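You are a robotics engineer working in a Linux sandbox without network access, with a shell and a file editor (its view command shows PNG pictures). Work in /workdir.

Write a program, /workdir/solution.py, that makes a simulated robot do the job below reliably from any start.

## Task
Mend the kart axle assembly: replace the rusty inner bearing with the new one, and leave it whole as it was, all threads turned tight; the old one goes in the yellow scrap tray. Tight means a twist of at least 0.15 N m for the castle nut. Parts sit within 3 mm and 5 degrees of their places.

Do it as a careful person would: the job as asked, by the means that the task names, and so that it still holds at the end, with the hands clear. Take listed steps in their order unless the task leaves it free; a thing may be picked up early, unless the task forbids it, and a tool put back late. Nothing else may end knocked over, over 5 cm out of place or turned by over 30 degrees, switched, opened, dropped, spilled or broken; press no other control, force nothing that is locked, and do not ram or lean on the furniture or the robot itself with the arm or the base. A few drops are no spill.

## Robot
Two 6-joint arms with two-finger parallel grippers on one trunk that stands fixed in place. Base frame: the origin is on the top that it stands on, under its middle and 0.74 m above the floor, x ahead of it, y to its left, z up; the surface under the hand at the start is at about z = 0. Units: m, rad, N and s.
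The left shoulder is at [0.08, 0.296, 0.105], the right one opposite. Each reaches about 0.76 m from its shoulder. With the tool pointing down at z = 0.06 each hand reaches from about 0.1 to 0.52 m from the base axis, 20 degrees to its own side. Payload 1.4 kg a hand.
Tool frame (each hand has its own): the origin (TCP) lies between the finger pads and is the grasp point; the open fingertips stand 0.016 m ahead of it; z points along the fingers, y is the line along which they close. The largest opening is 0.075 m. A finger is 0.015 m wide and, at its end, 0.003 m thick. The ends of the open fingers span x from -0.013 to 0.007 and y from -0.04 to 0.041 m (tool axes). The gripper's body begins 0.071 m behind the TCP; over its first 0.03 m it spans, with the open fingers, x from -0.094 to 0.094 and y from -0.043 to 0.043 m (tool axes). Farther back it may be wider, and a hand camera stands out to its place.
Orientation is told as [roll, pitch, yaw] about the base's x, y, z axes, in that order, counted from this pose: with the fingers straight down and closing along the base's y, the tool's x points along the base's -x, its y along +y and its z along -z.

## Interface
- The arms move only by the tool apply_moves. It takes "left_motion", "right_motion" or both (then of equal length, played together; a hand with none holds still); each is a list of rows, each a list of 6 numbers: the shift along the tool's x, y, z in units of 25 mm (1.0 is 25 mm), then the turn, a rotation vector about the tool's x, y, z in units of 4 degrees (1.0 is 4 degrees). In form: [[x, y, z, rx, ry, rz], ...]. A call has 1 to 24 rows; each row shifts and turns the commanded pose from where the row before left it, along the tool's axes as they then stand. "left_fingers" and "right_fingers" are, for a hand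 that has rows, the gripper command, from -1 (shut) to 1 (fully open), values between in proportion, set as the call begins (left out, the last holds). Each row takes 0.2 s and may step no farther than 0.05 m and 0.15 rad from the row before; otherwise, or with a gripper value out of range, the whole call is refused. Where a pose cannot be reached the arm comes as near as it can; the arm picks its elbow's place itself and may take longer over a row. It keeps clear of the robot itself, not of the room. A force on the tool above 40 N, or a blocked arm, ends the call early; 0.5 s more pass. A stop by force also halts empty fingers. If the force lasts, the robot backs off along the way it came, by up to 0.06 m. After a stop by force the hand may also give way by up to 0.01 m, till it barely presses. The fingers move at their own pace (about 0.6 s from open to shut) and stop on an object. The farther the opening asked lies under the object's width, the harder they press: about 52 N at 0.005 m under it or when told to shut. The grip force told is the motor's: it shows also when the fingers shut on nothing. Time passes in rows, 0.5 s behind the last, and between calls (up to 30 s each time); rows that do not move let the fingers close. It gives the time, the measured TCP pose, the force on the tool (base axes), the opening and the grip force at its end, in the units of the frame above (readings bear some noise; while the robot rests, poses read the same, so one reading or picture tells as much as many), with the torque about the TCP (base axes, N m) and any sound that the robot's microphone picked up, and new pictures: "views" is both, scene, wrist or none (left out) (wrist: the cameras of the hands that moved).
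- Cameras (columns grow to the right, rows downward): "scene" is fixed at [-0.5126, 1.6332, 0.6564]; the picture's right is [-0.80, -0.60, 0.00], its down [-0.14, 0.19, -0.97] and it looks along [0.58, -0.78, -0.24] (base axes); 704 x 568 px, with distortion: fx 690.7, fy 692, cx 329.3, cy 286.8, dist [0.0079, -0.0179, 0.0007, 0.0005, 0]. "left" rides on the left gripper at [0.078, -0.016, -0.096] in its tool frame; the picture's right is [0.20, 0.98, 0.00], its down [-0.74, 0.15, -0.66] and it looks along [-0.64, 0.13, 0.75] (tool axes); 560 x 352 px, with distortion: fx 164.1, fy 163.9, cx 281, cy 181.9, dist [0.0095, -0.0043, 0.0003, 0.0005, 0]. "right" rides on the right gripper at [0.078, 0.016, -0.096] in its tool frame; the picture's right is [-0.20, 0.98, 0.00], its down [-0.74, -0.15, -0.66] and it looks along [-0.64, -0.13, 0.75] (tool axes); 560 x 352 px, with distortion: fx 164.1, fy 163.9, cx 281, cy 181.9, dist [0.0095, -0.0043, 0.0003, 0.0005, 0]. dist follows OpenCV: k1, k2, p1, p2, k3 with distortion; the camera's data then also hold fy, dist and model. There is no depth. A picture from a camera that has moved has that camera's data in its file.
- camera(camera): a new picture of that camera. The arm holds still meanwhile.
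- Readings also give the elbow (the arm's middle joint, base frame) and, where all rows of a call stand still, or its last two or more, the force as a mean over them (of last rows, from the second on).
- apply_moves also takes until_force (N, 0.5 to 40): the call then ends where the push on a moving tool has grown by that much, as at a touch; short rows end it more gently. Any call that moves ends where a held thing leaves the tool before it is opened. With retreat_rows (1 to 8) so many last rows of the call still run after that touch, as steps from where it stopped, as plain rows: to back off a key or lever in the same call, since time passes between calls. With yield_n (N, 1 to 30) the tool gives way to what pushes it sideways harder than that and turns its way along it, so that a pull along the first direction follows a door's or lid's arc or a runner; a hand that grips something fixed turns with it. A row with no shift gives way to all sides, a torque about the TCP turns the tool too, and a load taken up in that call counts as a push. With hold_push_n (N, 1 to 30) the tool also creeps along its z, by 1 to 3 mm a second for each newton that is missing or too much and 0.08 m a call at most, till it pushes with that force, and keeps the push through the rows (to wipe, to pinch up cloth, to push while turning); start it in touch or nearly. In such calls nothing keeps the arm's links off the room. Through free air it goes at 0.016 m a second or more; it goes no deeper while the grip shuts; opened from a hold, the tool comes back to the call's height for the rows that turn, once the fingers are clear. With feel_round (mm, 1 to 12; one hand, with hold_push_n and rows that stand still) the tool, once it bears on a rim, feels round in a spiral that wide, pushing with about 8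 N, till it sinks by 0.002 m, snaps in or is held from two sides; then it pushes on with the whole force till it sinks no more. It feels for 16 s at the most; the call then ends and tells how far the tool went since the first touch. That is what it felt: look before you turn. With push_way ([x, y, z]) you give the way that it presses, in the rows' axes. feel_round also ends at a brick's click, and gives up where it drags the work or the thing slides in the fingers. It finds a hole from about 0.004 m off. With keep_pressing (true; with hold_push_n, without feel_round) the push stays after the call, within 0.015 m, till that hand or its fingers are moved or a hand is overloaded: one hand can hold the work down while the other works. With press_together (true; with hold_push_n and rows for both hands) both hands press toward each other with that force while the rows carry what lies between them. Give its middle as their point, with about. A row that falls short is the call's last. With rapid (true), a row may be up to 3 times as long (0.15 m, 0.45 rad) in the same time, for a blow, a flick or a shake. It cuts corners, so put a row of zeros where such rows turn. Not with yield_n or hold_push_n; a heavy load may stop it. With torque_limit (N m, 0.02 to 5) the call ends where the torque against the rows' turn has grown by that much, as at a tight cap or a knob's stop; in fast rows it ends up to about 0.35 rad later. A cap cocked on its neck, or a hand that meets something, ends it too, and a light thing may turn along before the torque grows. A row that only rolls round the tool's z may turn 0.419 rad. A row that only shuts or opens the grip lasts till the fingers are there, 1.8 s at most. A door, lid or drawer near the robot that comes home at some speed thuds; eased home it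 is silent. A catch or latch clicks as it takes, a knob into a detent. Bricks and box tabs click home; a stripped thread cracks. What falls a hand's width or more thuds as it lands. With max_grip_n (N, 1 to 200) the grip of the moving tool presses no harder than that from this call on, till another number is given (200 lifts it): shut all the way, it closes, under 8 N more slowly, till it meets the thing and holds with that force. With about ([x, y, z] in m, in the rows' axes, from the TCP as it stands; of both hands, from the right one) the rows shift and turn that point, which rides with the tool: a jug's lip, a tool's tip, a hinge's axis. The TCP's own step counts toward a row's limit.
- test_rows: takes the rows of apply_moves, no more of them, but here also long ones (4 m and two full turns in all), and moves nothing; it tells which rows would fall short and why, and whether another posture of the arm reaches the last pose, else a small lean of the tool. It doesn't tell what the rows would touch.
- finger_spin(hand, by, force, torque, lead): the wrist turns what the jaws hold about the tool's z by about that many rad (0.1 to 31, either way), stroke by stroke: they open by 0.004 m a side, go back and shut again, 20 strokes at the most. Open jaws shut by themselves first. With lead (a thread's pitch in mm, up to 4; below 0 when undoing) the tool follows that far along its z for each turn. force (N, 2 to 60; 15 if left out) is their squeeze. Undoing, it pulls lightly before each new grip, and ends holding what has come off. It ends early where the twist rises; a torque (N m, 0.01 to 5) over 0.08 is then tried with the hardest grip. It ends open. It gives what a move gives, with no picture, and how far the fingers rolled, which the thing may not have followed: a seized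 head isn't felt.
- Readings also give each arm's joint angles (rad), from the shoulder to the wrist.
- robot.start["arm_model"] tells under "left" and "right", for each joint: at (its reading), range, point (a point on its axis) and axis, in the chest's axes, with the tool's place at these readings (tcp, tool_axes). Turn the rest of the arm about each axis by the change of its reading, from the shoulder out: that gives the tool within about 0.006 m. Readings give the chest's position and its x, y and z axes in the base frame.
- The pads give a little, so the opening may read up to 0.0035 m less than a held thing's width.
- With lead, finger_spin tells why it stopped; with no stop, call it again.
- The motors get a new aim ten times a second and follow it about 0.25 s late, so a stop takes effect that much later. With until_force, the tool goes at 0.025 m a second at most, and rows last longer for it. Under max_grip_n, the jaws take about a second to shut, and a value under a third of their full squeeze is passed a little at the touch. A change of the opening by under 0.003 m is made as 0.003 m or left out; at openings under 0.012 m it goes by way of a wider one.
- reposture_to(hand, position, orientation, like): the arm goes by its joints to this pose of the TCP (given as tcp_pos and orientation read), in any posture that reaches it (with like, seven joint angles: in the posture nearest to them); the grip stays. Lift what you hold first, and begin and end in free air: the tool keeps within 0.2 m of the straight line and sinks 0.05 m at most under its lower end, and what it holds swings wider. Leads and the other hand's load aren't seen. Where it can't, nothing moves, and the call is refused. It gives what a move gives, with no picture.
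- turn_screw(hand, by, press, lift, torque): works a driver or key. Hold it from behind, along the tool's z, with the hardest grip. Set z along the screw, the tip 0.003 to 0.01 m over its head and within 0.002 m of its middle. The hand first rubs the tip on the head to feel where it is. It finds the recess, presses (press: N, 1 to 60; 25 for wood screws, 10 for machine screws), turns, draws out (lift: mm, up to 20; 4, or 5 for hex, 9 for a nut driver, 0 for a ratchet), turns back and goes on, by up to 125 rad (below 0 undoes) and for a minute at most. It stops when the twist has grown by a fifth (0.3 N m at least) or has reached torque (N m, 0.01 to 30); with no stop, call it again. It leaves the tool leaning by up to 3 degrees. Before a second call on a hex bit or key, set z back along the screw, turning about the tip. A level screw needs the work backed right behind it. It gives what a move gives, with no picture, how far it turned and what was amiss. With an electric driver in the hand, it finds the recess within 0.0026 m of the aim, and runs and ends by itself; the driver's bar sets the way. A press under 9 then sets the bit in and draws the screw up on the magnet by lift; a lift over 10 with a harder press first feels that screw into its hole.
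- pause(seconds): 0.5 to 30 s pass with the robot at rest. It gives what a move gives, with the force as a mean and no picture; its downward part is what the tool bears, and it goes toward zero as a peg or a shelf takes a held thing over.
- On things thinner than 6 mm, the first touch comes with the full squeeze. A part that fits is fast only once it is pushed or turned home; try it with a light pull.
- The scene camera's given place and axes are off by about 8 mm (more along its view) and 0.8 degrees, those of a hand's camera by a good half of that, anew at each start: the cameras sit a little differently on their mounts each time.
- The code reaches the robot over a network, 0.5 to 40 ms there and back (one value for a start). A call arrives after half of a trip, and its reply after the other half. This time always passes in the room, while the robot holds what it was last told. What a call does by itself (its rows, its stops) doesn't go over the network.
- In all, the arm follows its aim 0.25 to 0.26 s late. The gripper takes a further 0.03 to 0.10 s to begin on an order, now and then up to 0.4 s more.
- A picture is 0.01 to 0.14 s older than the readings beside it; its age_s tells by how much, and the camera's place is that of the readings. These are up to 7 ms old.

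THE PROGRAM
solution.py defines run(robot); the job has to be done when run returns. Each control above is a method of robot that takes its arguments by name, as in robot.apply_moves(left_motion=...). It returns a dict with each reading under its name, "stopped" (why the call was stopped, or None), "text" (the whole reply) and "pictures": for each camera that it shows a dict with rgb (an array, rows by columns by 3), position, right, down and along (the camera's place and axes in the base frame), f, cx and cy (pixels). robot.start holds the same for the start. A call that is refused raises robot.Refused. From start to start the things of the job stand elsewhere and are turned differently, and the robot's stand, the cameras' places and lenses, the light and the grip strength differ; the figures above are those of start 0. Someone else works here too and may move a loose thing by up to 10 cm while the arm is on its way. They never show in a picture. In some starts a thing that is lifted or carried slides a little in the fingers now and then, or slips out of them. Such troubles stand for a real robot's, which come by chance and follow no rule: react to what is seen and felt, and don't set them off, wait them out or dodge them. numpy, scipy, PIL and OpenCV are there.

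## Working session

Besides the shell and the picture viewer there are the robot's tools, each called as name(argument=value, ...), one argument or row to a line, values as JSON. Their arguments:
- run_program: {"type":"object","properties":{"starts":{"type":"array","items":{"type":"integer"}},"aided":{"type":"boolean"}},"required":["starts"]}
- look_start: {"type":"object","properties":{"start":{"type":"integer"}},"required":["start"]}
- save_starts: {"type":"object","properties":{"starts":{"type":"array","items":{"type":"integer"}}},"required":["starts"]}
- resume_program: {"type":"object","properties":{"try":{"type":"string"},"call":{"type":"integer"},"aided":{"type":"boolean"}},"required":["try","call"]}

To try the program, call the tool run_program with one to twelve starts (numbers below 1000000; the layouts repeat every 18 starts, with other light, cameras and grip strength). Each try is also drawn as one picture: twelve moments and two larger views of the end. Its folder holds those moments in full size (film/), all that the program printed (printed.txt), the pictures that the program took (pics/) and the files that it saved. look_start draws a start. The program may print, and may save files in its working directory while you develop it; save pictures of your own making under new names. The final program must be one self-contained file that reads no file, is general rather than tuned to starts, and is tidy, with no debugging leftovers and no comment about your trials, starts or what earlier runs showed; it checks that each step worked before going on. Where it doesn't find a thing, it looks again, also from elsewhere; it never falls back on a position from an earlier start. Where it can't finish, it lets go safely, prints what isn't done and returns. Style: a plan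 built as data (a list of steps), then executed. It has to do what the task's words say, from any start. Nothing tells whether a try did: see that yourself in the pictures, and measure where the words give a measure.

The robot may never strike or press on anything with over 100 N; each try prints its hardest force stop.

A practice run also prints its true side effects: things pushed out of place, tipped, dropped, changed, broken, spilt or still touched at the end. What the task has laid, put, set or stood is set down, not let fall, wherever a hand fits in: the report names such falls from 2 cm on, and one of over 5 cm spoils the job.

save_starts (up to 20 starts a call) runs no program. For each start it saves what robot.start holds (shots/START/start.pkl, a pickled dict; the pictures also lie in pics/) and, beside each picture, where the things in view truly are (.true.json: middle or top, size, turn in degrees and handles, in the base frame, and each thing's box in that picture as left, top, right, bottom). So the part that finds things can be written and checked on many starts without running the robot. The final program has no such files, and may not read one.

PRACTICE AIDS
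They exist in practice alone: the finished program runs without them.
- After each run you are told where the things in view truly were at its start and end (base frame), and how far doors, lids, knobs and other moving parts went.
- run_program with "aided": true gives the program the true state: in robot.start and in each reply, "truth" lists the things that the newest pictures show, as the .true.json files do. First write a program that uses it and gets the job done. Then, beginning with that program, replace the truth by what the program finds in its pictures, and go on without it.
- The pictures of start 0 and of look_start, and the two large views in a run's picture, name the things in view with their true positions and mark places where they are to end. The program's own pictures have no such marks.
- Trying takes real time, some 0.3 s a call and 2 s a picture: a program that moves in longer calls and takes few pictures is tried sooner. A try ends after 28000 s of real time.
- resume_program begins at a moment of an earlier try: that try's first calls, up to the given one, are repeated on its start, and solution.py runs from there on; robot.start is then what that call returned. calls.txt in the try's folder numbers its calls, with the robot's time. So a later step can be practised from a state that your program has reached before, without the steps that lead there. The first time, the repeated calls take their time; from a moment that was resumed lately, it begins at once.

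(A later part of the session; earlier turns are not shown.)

View /workdir/tmp/s.png

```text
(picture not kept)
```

```bash
cd /workdir; d=runs/009_start1; grep -n "stopped\|heard" $d/trace.txt | cut -c1-330 | sed 's/  */ /g'; awk '$1>=160 && $1<=215' $d/trace.txt | cut -c1-200 | sed 's/  */ /g; s/ T \[[^]]*\]//'
```

```text
32:32 r 33.1 at [ -2.6 -2.1 176.7] yaw 48.52 lag [-0.4 -1.3 -0.5] [-0. 0. 0.] F [-3.2, -3.9, -5.0] T [0.06, -0.03, -0.02] w 50.0 [10] heard: pop
187:187 r 341.1 at [ 12.8 11.2 142.6] yaw 52.73 lag [14.1 9.3 1.1] [ 10.3 3.3 -68.2] F [0.9, -0.2, 1.3] T [0.04, -0.05, -0.02] w 0.0 [24] stopped in row 13 (right hand): the held thing left the tool; the commanded pose is now the measured one
212:212 r 373.4 at [ -1.4 -3.9 121. ] yaw 58.48 lag [-67.7 144.4 -0.1] [12.9 8.3 10.6] F [-4.3, 1.7, -0.5] T [-0.37, -0.77, 0.06] w 28.1 [7] stops so far: 1, the hardest at 45 N | stopped in row 6 (right hand): the force on the tool passed its limit at 45 N (the readings are from after the stop); the commanded pose is now the
214:214 r 375.4 at [ -2.2 -6.8 119.7] yaw 67.04 lag [-66.4 139.4 87.9] [27.6 6.3 16.7] F [-7.2, 0.8, 2.0] T [-0.73, -0.98, -0.1] w 30.9 [8] stops so far: 2, the hardest at 45 N | stopped in row 7 (right hand): the force on the tool passed its limit at 44 N (the readings are from after the stop); the commanded pose is now the 
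250:250 r 418.7 at [ 4.3 -1.2 71.9] yaw 48.31 lag [ 8.9 -23.3 35.3] [-1.6 -1.4 -2.3] F [1.6, 4.3, -8.6] T [-0.03, 0.04, -0.05] w 65.7 [1] stops so far: 3, the hardest at 45 N | stopped in row 1 (right hand): the force on the tool passed its limit at 42 N (the readings are from after the stop); the commanded pose is now the mea
160 r 287.2 at [ 2.5 -3.2 135.5] yaw 120.1 lag [ 1.7 -1.8 -1.7] [ 1.9 -0.4 0.2] F [1.6, 3.4, 2.4] w 35.9 [1, -0.040000000000000036] 
161 r 291.6 at [ 0.5 -4.5 132. ] yaw 0.04 lag [ 1.7 -4.1 -5.2] [ 1.8 -0.5 0.3] F [-0.5, -2.6, -1.9] w 35.9 [19] 
162 r 292.3 at [ -0.6 -0.7 136.7] yaw -0.05 lag [ 2.4 -3.6 -5.4] [ 1.8 -0.5 0.2] F [-2.5, -6.2, -3.6] w 35.9 [1] 
163 r 293.0 at [ -1.6 0.2 137.7] yaw 0.16 lag [ 2.5 -3.1 -5.3] [ 1.9 -0.6 0.4] F [-1.6, -2.9, -3.1] w 35.9 [1] 
164 r 293.9 at [ -1.6 0.7 138.3] yaw -0.08 lag [ 2.4 -2.6 -4.8] [ 1.8 -0.5 0.2] F [-0.6, -3.2, 0.0] w 22.9 [1, 200, -1.0] 
165 r 299.4 at [ 0.4 -3.3 138.4] yaw 103.03 lag [ 1.2 -3.1 -4.1] [ 2.9 1.1 -18. ] F [-1.2, -1.1, 0.0] w 22.9 [24] 
166 r 300.7 at [ 1.2 -3.2 138.3] yaw 120.69 lag [ 1.4 -2.7 -4.8] [ 1.8 -0.2 -0.3] F [-2.7, -2.0, 0.7] w 22.9 [4] 
167 r 301.9 at [ 2.8 -2.7 136.5] yaw 120.35 lag [ 2. -1.3 -1.1] [ 1.9 -0.6 0.4] F [0.1, 0.4, 1.5] w 35.9 [1, -0.040000000000000036] 
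168 r 306.3 at [ 1.1 -3.8 132.8] yaw 0.26 lag [ 2.3 -3.3 -4.9] [ 1.7 -0.5 0.5] F [-0.5, -3.1, -2.2] w 35.9 [19] 
169 r 307.1 at [ -1.4 -1.8 136.9] yaw -0.04 lag [ 2.1 -4.1 -5.5] [ 1.8 -0.6 0.4] F [-1.2, -3.0, -1.3] w 35.9 [1] 
170 r 307.8 at [ -1.6 -0.5 138.8] yaw -0.31 lag [ 2.4 -4.2 -4.8] [ 1.7 -0.5 0.1] F [-1.6, -2.8, -2.2] w 35.9 [1] 
171 r 308.7 at [ -1.5 1.2 139. ] yaw -0.2 lag [ 2.4 -2.5 -4.6] [ 1.7 -0.5 0.2] F [-0.6, -1.8, 0.4] w 26.2 [1, 200, -1.0] 
172 r 314.1 at [ -0.1 1.6 138.9] yaw 104.08 lag [ 0.5 1.9 -3.7] [ 4.1 0.8 -16.9] F [-6.5, -0.7, -0.4] w 23.1 [24] 
173 r 315.4 at [ -0.7 0.8 138.6] yaw 121.3 lag [-0.6 1.5 -4.8] [ 2.8 -0. 0.4] F [-3.6, -1.5, 0.9] w 23.1 [4] 
174 r 316.2 at [ 3.1 -1.7 136.5] yaw 120.41 lag [ 2.3 -0.3 -1.5] [ 2.4 -0.6 0.5] F [0.4, 0.6, 1.7] w 36.1 [1, -0.040000000000000036] 
175 r 320.6 at [ 1.3 -4.3 133. ] yaw -0.03 lag [ 2.5 -3.9 -5.2] [ 1.9 -0.5 0.2] F [-0.1, -2.5, 0.3] w 36.1 [19] 
176 r 321.3 at [ -1.5 -2.3 137.4] yaw 0.19 lag [ 2.1 -5. -5.7] [ 1.9 -0.6 0.4] F [-3.1, -5.6, -3.3] w 36.1 [1] 
177 r 322.0 at [ -1.7 0.2 139.5] yaw -0.21 lag [ 2.2 -4.3 -4.8] [ 1.9 -0.4 0.2] F [-0.4, -2.2, -1.4] w 36.1 [1] 
178 r 323.0 at [ -1.5 0.9 139.5] yaw -0.17 lag [ 2.5 -3.6 -4.8] [ 2. -0.2 0.2] F [-2.0, -2.5, 0.3] w 25.2 [1, 200, -1.0] 
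179 r 328.4 at [ -1.6 5.1 140. ] yaw 104.12 lag [-0.9 5.5 -2.8] [ 5.2 1.2 -16.8] F [-2.5, 0.9, 0.4] w 19.5 [24] 
180 r 329.7 at [ -3.5 3.9 139.9] yaw 121.42 lag [-3.5 4.7 -3.7] [3.9 0.2 0.6] F [-3.2, 0.0, 0.6] w 19.5 [4] 
181 r picture
182 r 331.0 at [ 2.5 -2. 136.4] yaw 120.37 lag [ 1.7 -0.6 -2. ] [ 2.6 -0.5 0.5] F [0.6, 0.1, 1.7] w 35.7 [1, -0.040000000000000036] 
183 r 335.4 at [ 1. -3.4 132.4] yaw -0.0 lag [ 2.2 -3. -6.2] [ 2.1 -0.4 0.3] F [-2.7, -4.1, -5.2] w 35.7 [19] 
184 r 336.1 at [ -0.9 -1.9 138.2] yaw 0.25 lag [ 2.5 -3.9 -6.2] [ 2.2 -0.7 0.5] F [-0.7, -2.8, -2.0] w 35.7 [1] 
185 r 336.8 at [ -0.7 -0.9 138.9] yaw -0.06 lag [ 3.5 -4.4 -6.6] [ 2. -0.5 0.4] F [-1.0, -2.8, -2.6] w 35.7 [1] 
186 r 337.7 at [ -0.8 1.3 139.3] yaw -0.2 lag [ 3.3 -2.2 -6.2] [ 2.1 -0.5 0.2] F [-0.8, -2.9, -0.1] w 25.8 [1, 200, -1.0] 
187 r 341.1 at [ 12.8 11.2 142.6] yaw 52.73 lag [14.1 9.3 1.1] [ 10.3 3.3 -68.2] F [0.9, -0.2, 1.3] w 0.0 [24] stopped in row 13 (right hand): the held thing left the tool;
188 r picture
189 r 346.5 at [ 5. 3.1 149.7] yaw 86.11 lag [ 5.1 3.6 -5.6] [ 4.9 1.6 -33.8] F [-3.3, -2.2, -2.8] w 0.0 [24] 
190 r 351.8 at [ -0.1 -6.7 156.6] yaw 119.43 lag [-2. -4.2 -0.9] [-0.5 0.3 -0.3] F [-0.4, -1.3, -1.4] w 0.0 [24] 
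191 r 354.5 at [ -4. -4.5 155.2] yaw 48.62 lag [-2.7 -3.1 -2.5] [-0.7 1. 0.4] F [0.0, -2.3, -1.7] w 0.0 [11] 
192 r picture
193 r 356.3 at [ 99.1 -95.2 155.5] yaw 48.45 lag [-3.6 -1.8 0.2] [-0.5 0.2 -0.1] F [-5.5, -1.2, -3.7] w 0.0 [6] 
194 r picture
195 r 357.8 at [101.5 -96.7 35.8] yaw 48.32 lag [-1.6 -2. 2.6] [-0.5 0.1 -0. ] F [3.4, 2.7, 1.4] w 0.0 [5] 
196 r 359.6 at [101.8 -96.6 15.6] yaw 48.32 lag [-1.4 -2. 2.3] [-0.5 0.1 -0. ] F [-0.4, -0.2, 1.5] w 0.0 [6] 
197 r 360.5 at [101.7 -97. 15.4] yaw 48.22 lag [-1.8 -1.8 2.1] [-0.6 0.2 -0. ] F [0.2, 0.8, 1.5] w 39.9 [1, 200, 0.06666666666666665] 
198 r 361.4 at [ 99.6 -97.8 52.1] yaw 48.33 lag [-3.5 -3.9 -6.7] [-1. 1.2 -0.1] F [-2.4, -0.2, -2.7] w 39.9 [2] 
199 r picture
200 r 362.9 at [100.7 -97.2 167.7] yaw 48.37 lag [-2.6 -2.7 0.2] [-0.6 0.4 0. ] F [-5.6, -2.0, -3.6] w 39.9 [5] 
201 r 364.7 at [ -0.4 -3.8 155.6] yaw 48.37 lag [ 0. -1.6 -2.1] [-0.8 0.9 0.3] F [1.2, 0.3, 0.2] w 39.9 [6, 0.06666666666666665] 
202 r picture
203 r 365.9 at [ -2.3 -3.3 127.7] yaw 48.58 lag [-1. -1.9 -2.6] [-0.8 1.1 0.3] F [2.0, 0.9, 1.8] w 39.9 [3] 
204 r 367.0 at [ -3.7 -4.2 118. ] yaw 48.55 lag [-2.4 -2.8 -2.3] [-0.9 1.1 0.3] F [2.3, 1.7, 1.5] w 39.9 [3] 
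205 r 367.7 at [ -1.9 -2.5 118.9] yaw 48.33 lag [-2.4 -3.2 -2.3] [-0.8 1.2 0.2] F [1.4, 1.9, 1.0] w 39.9 [1] 
206 r 368.4 at [ -0.9 -2. 119. ] yaw 48.44 lag [-2. -3.4 -2.7] [-0.9 1.2 0.3] F [1.7, 0.6, 1.6] w 39.9 [1] 
207 r 369.2 at [ -1.4 -1.6 119.1] yaw 48.53 lag [-2.1 -3.4 -3.2] [-1. 1.2 0.5] F [1.7, 0.8, 1.0] w 39.9 [1] 
208 r 370.1 at [ -1.4 -1.6 119.1] yaw 48.36 lag [-2.1 -3.4 -3.2] [-1. 1.2 0.3] F [1.7, 0.8, 0.0] w 25.8 [1, 200, -1.0] 
209 r picture
210 r 371.8 at [ -2.4 -2. 121.1] yaw 48.47 lag [ -0.7 -1.6 -37.8] [-3.4 2.9 -0. ] F [-2.9, -3.7, -23.4] w 25.8 [6] 
211 r picture
212 r 373.4 at [ -1.4 -3.9 121. ] yaw 58.48 lag [-67.7 144.4 -0.1] [12.9 8.3 10.6] F [-4.3, 1.7, -0.5] w 28.1 [7] stops so far: 1, the hardest at 45 N | stopped in row 6 (rig
213 r picture
214 r 375.4 at [ -2.2 -6.8 119.7] yaw 67.04 lag [-66.4 139.4 87.9] [27.6 6.3 16.7] F [-7.2, 0.8, 2.0] w 30.9 [8] stops so far: 2, the hardest at 45 N | stopped in row 7 (righ
215 r 380.7 at [ -1.7 -14.5 116.1] yaw 70.29 lag [-65.4 131.1 104.3] [29.2 5.1 19.5] F [-16.9, 16.8, 14.8] w 30.4 [24] stops so far: 2, the hardest at 45 N
```

```bash
cd /workdir && ls && ls dev runs tmp && cat dev/p1.py
```

```text
dev
pics
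runs
shots
solution.py
start0
tmp
dev:
base.py
dbg.py
e1.py
e2.py
e3.py
e4.py
e5.py
e6.py
fit.py
p1.py
p2.py
p3.py

runs:
002_start1
003_start1
004_start1
004_start6
005_start1
005_start13
005_start2
005_start5
005_start6
006_start1
007_start1
008_start1
009_start1

tmp:
004_start1.pkl
004_start6.pkl
cal1.py
cal2.py
cal3.py
cal4.py
crop.py
fing.py
lf.png
lf.py
ov.py
ov0.png
ov1.png
reach.py
s.png
sheet.py
z.py
import math

import cv2
import numpy as np
from scipy.ndimage import gaussian_filter1d
from scipy.spatial.transform import Rotation

UP = np.array([0.0, 0.0, 1.0])
DOWN = np.diag([-1.0, 1.0, -1.0])
JOINTS = [0, 1, 3, 4, 5, 6]
OPEN = 0.075
TIP = 0.016


class Trouble(Exception):
    """A step cannot be done."""


# ---------------------------------------------------------------- geometry

def spin(vector):
    return cv2.Rodrigues(np.asarray(vector, float))[0]


def turn_of(matrix):
    return Rotation.from_matrix(matrix).as_rotvec()


def heading(yaw):
    return np.array([math.cos(yaw), math.sin(yaw), 0.0])


def at(xy, z):
    return np.array([xy[0], xy[1], z])


def unit(vectors):
    return vectors / (np.linalg.norm(vectors, axis=-1, keepdims=True) + 1e-12)


def aim(yaw, lean=0.0):
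    """Tool axes with level jaws and the fingers leaning from straight down toward the heading yaw."""
    return spin([0, 0, yaw]) @ spin([0, -lean, 0]) @ DOWN


class Pose:
    """A rigid transform."""

    def __init__(self, p=(0, 0, 0), R=None):
        self.p = np.array(p, float)
        self.R = np.eye(3) if R is None else R

    def __mul__(self, other):
        return Pose(self.p + self.R @ other.p, self.R @ other.R)

    def __call__(self, points):
        return self.p + np.asarray(points) @ self.R.T

    def inverse(self):
        return Pose(-self.R.T @ self.p, self.R.T)

    def shifted(self, step):
        return Pose(self.p + step, self.R)

    def nudged(self, x):
        return Pose(self.p + x[:3], spin(x[3:6]) @ self.R)

    def minus(self, other):
        return np.r_[self.p - other.p, turn_of(self.R @ other.R.T)]


class Chain:
    """Kinematics of one arm, as its motors read it."""

    def __init__(self, start, side):
        model, chest = start["arm_model"][side], np.array(start["chest position"])
        self.rest = np.array(model["at"])[JOINTS]
        self.limits = np.array(model["range"])[JOINTS]
        self.points = np.array(model["point"])[JOINTS] + chest
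        self.axes = unit(np.array(model["axis"])[JOINTS])
        self.tool = Pose(model["tcp"] + chest, Rotation.from_matrix(np.transpose(model["tool_axes"])).as_matrix())

    def forward(self, q):
        """The tool's pose, and a point and the direction of each joint's axis."""
        frame, points, axes = Pose(), [], []
        for point, axis, angle in zip(self.points, self.axes, q - self.rest):
            points.append(frame(point))
            axes.append(frame.R @ axis)
            R = spin(axis * angle)
            frame = frame * Pose(point - R @ point, R)
        return frame * self.tool, np.array(points), np.array(axes)

    def solve(self, pose):
        """Joint angles for a pose, and the room left to the nearest limit (below 0: out of reach)."""
        flat = pose.p - self.points[0]
        q = np.array([math.atan2(flat[1], flat[0]) * self.axes[0, 2], 0.3, 1.6, 1.1, 1.57, 0.0])
        for _ in range(40):
            tool, points, axes = self.forward(q)
            error = pose.minus(tool) * [1, 1, 1, 0.3, 0.3, 0.3]
            if np.abs(error).max() < 2e-5:
                room = np.minimum(q - self.limits[:, 0], self.limits[:, 1] - q)
                return q, min(room.min(), q[2] - 0.45)
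            jac = np.vstack([np.cross(axes, tool.p - points).T, 0.3 * axes.T])
            step = np.linalg.solve(jac.T @ jac + 1e-5 * np.eye(6), jac.T @ error)
            q = q + step * min(1.0, 0.5 / np.abs(step).max())
        return q, -1.0


# ---------------------------------------------------------------- pictures

class View:
    """A picture with its lens and the pose of its camera."""

    def __init__(self, picture):
        self.image = np.asarray(picture["rgb"], np.float32)
        axes = np.transpose([picture["right"], picture["down"], picture["along"]])
        self.given = Pose(picture["position"], Rotation.from_matrix(axes).as_matrix())
        self.pose = self.given
        self.K = np.array([[picture["f"], 0, picture["cx"]], [0, picture.get("fy", picture["f"]), picture["cy"]], [0, 0, 1.0]])
        self.dist = np.array(picture.get("dist", np.zeros(5)), float)
        self.blocked = np.zeros(self.image.shape[:2], np.uint8)

    def project(self, points, pose=None):
        pose = pose or self.pose
        local = (np.asarray(points) - pose.p) @ pose.R
        x, y = np.moveaxis(local[..., :2] / np.maximum(local[..., 2:], 1e-3), -1, 0)
        k1, k2, p1, p2, k3 = self.dist
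        r2 = np.minimum(x * x + y * y, 5.0)
        gain = 1 + r2 * (k1 + r2 * (k2 + r2 * k3))
        u = x * gain + 2 * p1 * x * y + p2 * (r2 + 2 * x * x)
        v = y * gain + p1 * (r2 + 2 * y * y) + 2 * p2 * x * y
        return np.stack([u * self.K[0, 0] + self.K[0, 2], v * self.K[1, 1] + self.K[1, 2]], -1)

    def rays(self, pixels):
        flat = cv2.undistortPoints(np.asarray(pixels, float).reshape(-1, 1, 2), self.K, self.dist).reshape(-1, 2)
        return unit(np.c_[flat, np.ones(len(flat))] @ self.pose.R.T)

    def on_level(self, pixels, z):
        rays = self.rays(pixels)
        return self.pose.p + rays * ((z - self.pose.p[2]) / np.minimum(rays[:, 2], -1e-3))[:, None]

    def sample(self, image, pixels):
        grid = np.asarray(pixels, np.float32)
        return cv2.remap(image, grid[..., 0], grid[..., 1], cv2.INTER_LINEAR, borderMode=cv2.BORDER_REPLICATE)

    def shows(self, pixels):
        """Which pixels lie in the picture and are not covered by the hand or its load."""
        size = np.array(self.image.shape[1::-1])
        u, v = np.moveaxis(np.clip(np.round(pixels), 0, size - 1).astype(int), -1, 0)
        return ((pixels > 3) & (pixels < size - 4)).all(-1) & (self.blocked[v, u] == 0)

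    def block(self, points, pose=None, margin=3):
        """Marks the outline of a convex body as covered."""
        hull = cv2.convexHull(np.clip(self.project(points, pose), -2000, 2000).round().astype(np.int32))
        cv2.fillConvexPoly(self.blocked, hull, 1)
        cv2.polylines(self.blocked, [hull], True, 1, 2 * margin)

    def normals(self, points, tangents, pose=None):
        pixels = self.project(points, pose)
        along = unit(self.project(points + tangents * 1e-4, pose) - pixels)
        return pixels, along[..., ::-1] * [1, -1]

    def edges(self, points, tangents, colours, reach, pose=None):
        """Seeks each model point's edge along its normal; colours weigh the change (all zero: any change)."""
        pixels, normals = self.normals(points, tangents, pose)
        steps = np.arange(-reach - 3, reach + 3.01, 0.5)
        line = pixels[:, None] + normals[:, None] * steps[:, None]
        along = normals[:, None, ::-1] * [1, -1]
        profile = sum(self.sample(self.image, line + k * along) for k in (-1, 0, 1)) / 3
        slope = 2 * gaussian_filter1d(profile, 1.4, axis=1, order=1)
        colours = np.broadcast_to(colours, (len(points), 3))
        change = np.where(colours.any(1)[:, None], (slope * colours[:, None]).sum(2), np.linalg.norm(slope, axis=2) / 1.7)
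        peak = (change[:, 6:-6] * np.exp(-0.5 * (steps[6:-6] / reach) ** 2)).argmax(1) + 6
        row = np.arange(len(points))
        for _ in range(2):
            peak += (change[row, peak + 1] > change[row, peak]).astype(int) - (change[row, peak - 1] > change[row, peak])
        before, top, after = change[row, peak - 1], change[row, peak], change[row, peak + 1]
        offset = steps[peak] + 0.25 * (before - after) / np.minimum(before - 2 * top + after, -1e-6)
        strength = top * ((top >= before) & (top >= after) & self.shows(pixels))
        return pixels + normals * np.clip(offset, -reach - 2, reach + 2)[:, None], normals, strength

    def best_shift(self, points, tangents, colours, reach, pose=None, blur=2.0):
        """The shift of the whole outline, in pixels, that lays it best on the picture's edges."""
        pixels, normals = self.normals(points, tangents, pose)
        smooth = cv2.GaussianBlur(self.image, (0, 0), blur)
        slopes = [np.pad(g * (self.blocked == 0)[..., None], ((2 * reach,) * 2, (2 * reach,) * 2, (0, 0)))
                  for g in np.gradient(smooth, axis=(1, 0))]
        score = np.zeros((2 * reach + 1,) * 2)
        for (u, v), normal, colour in zip(pixels.round().astype(int) + reach, normals, np.broadcast_to(colours, (len(points), 3))):
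            du, dv = (s[max(v, 0):v + 2 * reach + 1, max(u, 0):u + 2 * reach + 1] for s in slopes)
            if min(u, v) >= 0 and du.shape[:2] == score.shape:
                score += np.clip((du * normal[0] + dv * normal[1]) @ colour, -5, 6)
        return np.array(np.unravel_index(score.argmax(), score.shape))[::-1] - reach


def hidden(eye, points, drums, pad=0.002):
    """Which points lie behind one of the upright drums (x, y, radius, bottom, top)."""
    result = np.zeros(len(points), bool)
    sight = eye - points
    rise = np.where(np.abs(sight[:, 2]) < 1e-9, 1e-9, sight[:, 2])
    for x, y, radius, bottom, top in drums:
        a, b = (bottom - pad - points[:, 2]) / rise, (top + pad - points[:, 2]) / rise
        first, last = np.maximum(np.minimum(a, b), 0), np.minimum(np.maximum(a, b), 1)
        offset = points[:, :2] - [x, y]
        nearest = -(offset * sight[:, :2]).sum(1) / ((sight[:, :2] ** 2).sum(1) + 1e-12)
        nearest = np.clip(nearest, first, np.maximum(first, last))
        result |= (last > first) & (np.linalg.norm(offset + sight[:, :2] * nearest[:, None], axis=1) < radius + pad)
    return result


def settle(misfit, x, spread, width, rounds=4):
    """Robust least squares of pixel misfits, with a prior on x about zero (spread: its covariance)."""
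    prior = np.linalg.inv(spread)
    for _ in range(rounds):
        residual = misfit(x)
        jac = np.transpose([(misfit(x + 1e-5 * step) - residual) / 1e-5 for step in np.eye(len(x))]).reshape(-1, len(x))
        weight = 1 / (1 + (residual / width) ** 2) / max(width, 0.5) ** 2
        information, pull = jac.T @ (jac * weight[:, None]), -jac.T @ (weight * residual)
        goal = information @ x + pull
        x = np.linalg.solve(information + prior, goal)
    return x, information, goal
```

```bash
cd /workdir && cat dev/p2.py
```

```text
# ---------------------------------------------------------------- known shapes

PLATE_HALF, PLATE_TOP = 0.0612, 0.0046
FLANGE_RADIUS, FLANGE_BOTTOM, FLANGE_TOP = 0.0498, 0.0437, 0.0468
TO_WOOD, FROM_RED, TO_LIGHT, ANY = (1, 0, -0.5), (-1, 1.25, 0), (0.34, 0.33, 0.33), (0, 0, 0)

# A finger's corners in tool axes, y counted outward from its pad.
FINGER = np.array([[-0.0599, 0.0032, -0.045], [-0.0066, 0, 0.0144], [0.0065, 0, 0.016], [0.0065, 0.0026, 0.016],
                   [0.0065, 0.0074, -0.0107], [0.0065, 0.0206, -0.042], [0.0065, 0.003, -0.062], [0.0065, 0.026, -0.062],
                   [-0.06, 0.024, -0.062]])
FINGER_EDGES = [(0, 1, 14), (1, 2, 2), (2, 3, 1), (3, 4, 8), (4, 5, 10)]
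PALM = np.array([[x, y, z] for x in (0.011, -0.07) for y in (-0.075, 0.075) for z in (-0.054, -0.1)])


def finger(sign, width):
    return (FINGER + [0, width / 2, 0]) * [1, sign, 1]


def finger_outline(width, eye):
    points, tangents = [], []
    for sign in (-1, 1):
        corners = finger(sign, width)
        inner_face_seen = sign * eye[1] < width / 2 - 0.005
        for a, b, count in FINGER_EDGES[0 if inner_face_seen else 2:]:
            points += [corners[a] + (corners[b] - corners[a]) * u for u in np.linspace(0, 1, count + 2)[1:-1]]
            tangents += [sign * unit(corners[b] - corners[a])] * count
    return np.array(points), np.array(tangents)


def stand_outline(eye, drums, with_flange):
    """The visible outline of the base plate and, while the hub is on, of its flange."""
    points, tangents = [], []
    for side in range(4):
        out, along = heading(side * math.pi / 2), heading((side + 1) * math.pi / 2)
        z = 0.0 if eye @ out > PLATE_HALF else PLATE_TOP
        points += [(out + along * u) * PLATE_HALF + UP * z for u in np.linspace(-0.92, 0.92, 24)]
        tangents += [-along] * 24
    colours = [TO_WOOD] * len(points)
    seen = ~hidden(eye, np.array(points), drums, 0.004)
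    if with_flange:
        ring = [heading(a) for a in np.linspace(0, 2 * math.pi, 60, endpoint=False)]
        rim = [out * FLANGE_RADIUS + UP * (FLANGE_BOTTOM if eye @ out > FLANGE_RADIUS else FLANGE_TOP) for out in ring]
        seen = np.r_[seen, ~hidden(eye, np.array(rim), [d for d in drums if d[2] < 0.04])]
        points, tangents, colours = points + rim, tangents + [np.cross(out, UP) for out in ring], colours + [FROM_RED] * 60
    return np.array(points)[seen], np.array(tangents)[seen], np.array(colours)[seen]


# ---------------------------------------------------------------- calibration

class Calibration:
    """Where an arm truly is in the frame of the axle's base plate, learnt from its camera's pictures.

    The unknowns are joint offsets, the camera's seat, the arm's foot, the tool's seat, sag, and the play of the first joint.
    """

    OFFSET, SEAT, FOOT, TOOL, SAG, PLAY = slice(0, 6), slice(6, 12), slice(12, 18), slice(18, 21), slice(21, 24), 24
    SPREAD = np.r_[[0.04] * 6, [0.006] * 3, [0.007] * 3, 0.025, 0.025, 0.012, 0.008, 0.008, 0.05, [0.0015] * 3, [0.02, 0.03, 0.02], 0.0005]
    MEAN = np.r_[np.zeros(21), 0.006, 0.018, 0.0, -0.0021]
    LOOSE = np.radians([0.08, 0.05, 0.05, 0.06, 0.08, 0.1])

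    def __init__(self, chain):
        self.chain = chain
        self.origin = Pose()
        self.x = self.MEAN.copy()
        self.covariance = np.diag(self.SPREAD ** 2)
        self.seat_fit = np.zeros((6, 6)), np.zeros(6)
        self.sightings = []

    def frames(self, q, play, x=None, slack=0.0):
        """The map from the read tool pose to the true one, and the joints' true axes."""
        x = self.x if x is None else x
        read, points, _ = self.chain.forward(q)
        lever = (read.p - 0.1 * read.R[:, 2] - points[1:4])[:, :2] @ unit((points[3] - points[0])[:2])
        angles = q + x[self.OFFSET] + slack
        angles[1:4] += x[self.SAG] * (lever - [0.25, 0.25, 0.0]) / 0.25
        angles[0] += x[self.PLAY] * play
        true, points, axes = self.chain.forward(angles)
        foot = self.origin * Pose(self.chain.points[0] + x[self.FOOT][:3], spin(x[self.FOOT][3:])) * Pose(-self.chain.points[0])
        return foot * true * Pose(x[self.TOOL]) * read.inverse(), foot(points), axes @ foot.R.T

    def seat(self, given, x=None):
        """The camera's true pose in tool axes."""
        return given.nudged((self.x if x is None else x)[self.SEAT])

    def camera(self, shot, x=None):
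        """The camera's pose for a picture and how it moves with each joint."""
        mapping, points, axes = self.frames(shot["q"], shot["play"], x)
        pose = mapping * shot["tool"] * self.seat(shot["seat"], x)
        return pose, np.vstack([np.cross(axes, pose.p - points).T, axes.T])

    def linearised(self, shot):
        pose, by_joint = self.camera(shot)
        by_x = np.transpose([self.camera(shot, self.x + 1e-5 * step)[0].minus(pose) / 1e-5 for step in np.eye(len(self.x))])
        return pose, by_x, by_joint

    def expect(self, shot):
        pose, by_x, by_joint = self.linearised(shot)
        return pose, by_x @ self.covariance @ by_x.T + (by_joint * self.LOOSE ** 2) @ by_joint.T

    def learn(self, shot=None):
        """Takes in a measured camera pose; returns the joint slack that this picture alone calls for."""
        if shot:
            self.sightings.append(shot)
        slack = np.zeros(6)
        early = len(self.sightings) <= 8
        for _ in range(2 if early else 1):
            information = np.diag(self.SPREAD ** -2.0)
            goal = information @ self.MEAN
            information[self.SEAT, self.SEAT] += self.seat_fit[0]
            goal[self.SEAT] += self.seat_fit[1]
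            for seen in self.sightings:
                if early or "terms" not in seen:
                    pose, by_x, by_joint = self.linearised(seen)
                    loose = (by_joint * self.LOOSE ** 2) @ by_joint.T
                    damp = np.linalg.inv(np.eye(6) + seen["information"] @ loose)
                    pull = damp @ (seen["goal"] - seen["information"] @ (pose.minus(seen["about"]) - by_x @ self.x))
                    seen["terms"] = by_x, by_joint, damp @ seen["information"], pull
                by_x, _, weight, pull = seen["terms"]
                information += by_x.T @ weight @ by_x
                goal += by_x.T @ pull
            self.covariance = np.linalg.inv(information)
            self.x = self.covariance @ goal
        if shot:
            by_x, by_joint, weight, pull = shot["terms"]
            slack = self.LOOSE ** 2 * (by_joint.T @ (pull - weight @ by_x @ self.x))
        return slack


def without_last(information, goal, spread):
    """Drops the last unknown, the blur's widening of edges, from a fit."""
    share = information[:-1, -1] / (information[-1, -1] + spread ** -2)
    return information[:-1, :-1] - np.outer(share, information[-1, :-1]), goal[:-1] - share * goal[-1]


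def fit_seat(shots):
    """Fits the camera's seat to the fingers' outline in pictures (view, given seat, opening)."""
    view, given, width = shots[0]
    spread = np.diag(np.r_[Calibration.SPREAD[Calibration.SEAT], 0.2] ** 2)
    best = None
    for depth in (-0.01, 0.0, 0.01):
        pose = given.shifted(given.R[:, 2] * depth)
        shift = view.best_shift(*finger_outline(width, pose.p), np.array(TO_LIGHT), 24, pose)
        x = np.r_[pose.p - given.p - given.R[:, :2] @ shift * 0.115 / view.K[0, 0], np.zeros(4)]
        for reach in (6, 4, 3, 2, 2):
            found = []
            for picture, seat, opening in shots:
                points, tangents = finger_outline(opening, seat.p + x[:3])
                pixels, normals, strength = picture.edges(points, tangents, TO_LIGHT, reach, seat.nudged(x))
                found.append((picture, seat, points[strength > 4], pixels[strength > 4], normals[strength > 4], len(points)))

            def misfit(x):
                return np.concatenate([((v.project(p, s.nudged(x)) - m) * n).sum(1) + 0.25 + x[6] for v, s, p, m, n, _ in found])

            x, information, goal = settle(misfit, x, spread, 0.2 * reach)
        share = (np.abs(misfit(x)) < 0.6).sum() / sum(f[-1] for f in found)
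        if best is None or share > best[0]:
            best = share, without_last(information, goal, 0.2)
    return best


def fit_stand(view, expected, spread, drums, with_flange):
    """Fits the camera's pose to the base plate; gives the share of the outline that was found, its length and the fit."""
    x = np.zeros(7)
    jac = np.transpose([(view.project(UP * 0.02, expected.nudged(1e-5 * s)) - view.project(UP * 0.02, expected)) / 1e-5 for s in np.eye(6)])
    doubt = math.sqrt(np.trace(jac @ spread @ jac.T))
    if doubt > 2:
        shift = view.best_shift(*stand_outline(expected.p, drums, with_flange), int(min(50, 6 + 3 * doubt)), expected)
        x[:6] = spread @ jac.T @ np.linalg.solve(jac @ spread @ jac.T, shift)
    prior = np.diag(np.r_[np.full(3, 0.0005), np.full(3, 0.001), 0.15] ** 2)
    prior[:6, :6] += spread
    for reach in (8, 5, 3, 2, 2) if doubt > 2 else (4, 2, 2):
        pose = expected.nudged(x)
        points, tangents, colours = stand_outline(pose.p, drums, with_flange)
        count = view.shows(view.project(points, pose)).sum() if len(points) else 0
        if count < 20:
            return 0.0, 0, None
        pixels, normals, strength = view.edges(points, tangents, colours, reach, pose)
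        points, pixels, normals = (a[strength > 3.5] for a in (points, pixels, normals))

        def misfit(x):
            return ((view.project(points, expected.nudged(x)) - pixels) * normals).sum(1) + 0.25 + x[6]

        x, information, goal = settle(misfit, x, prior, 0.18 * reach)
    return (np.abs(misfit(x)) < 0.6).sum() / count, count, without_last(information, goal, 0.15)
```

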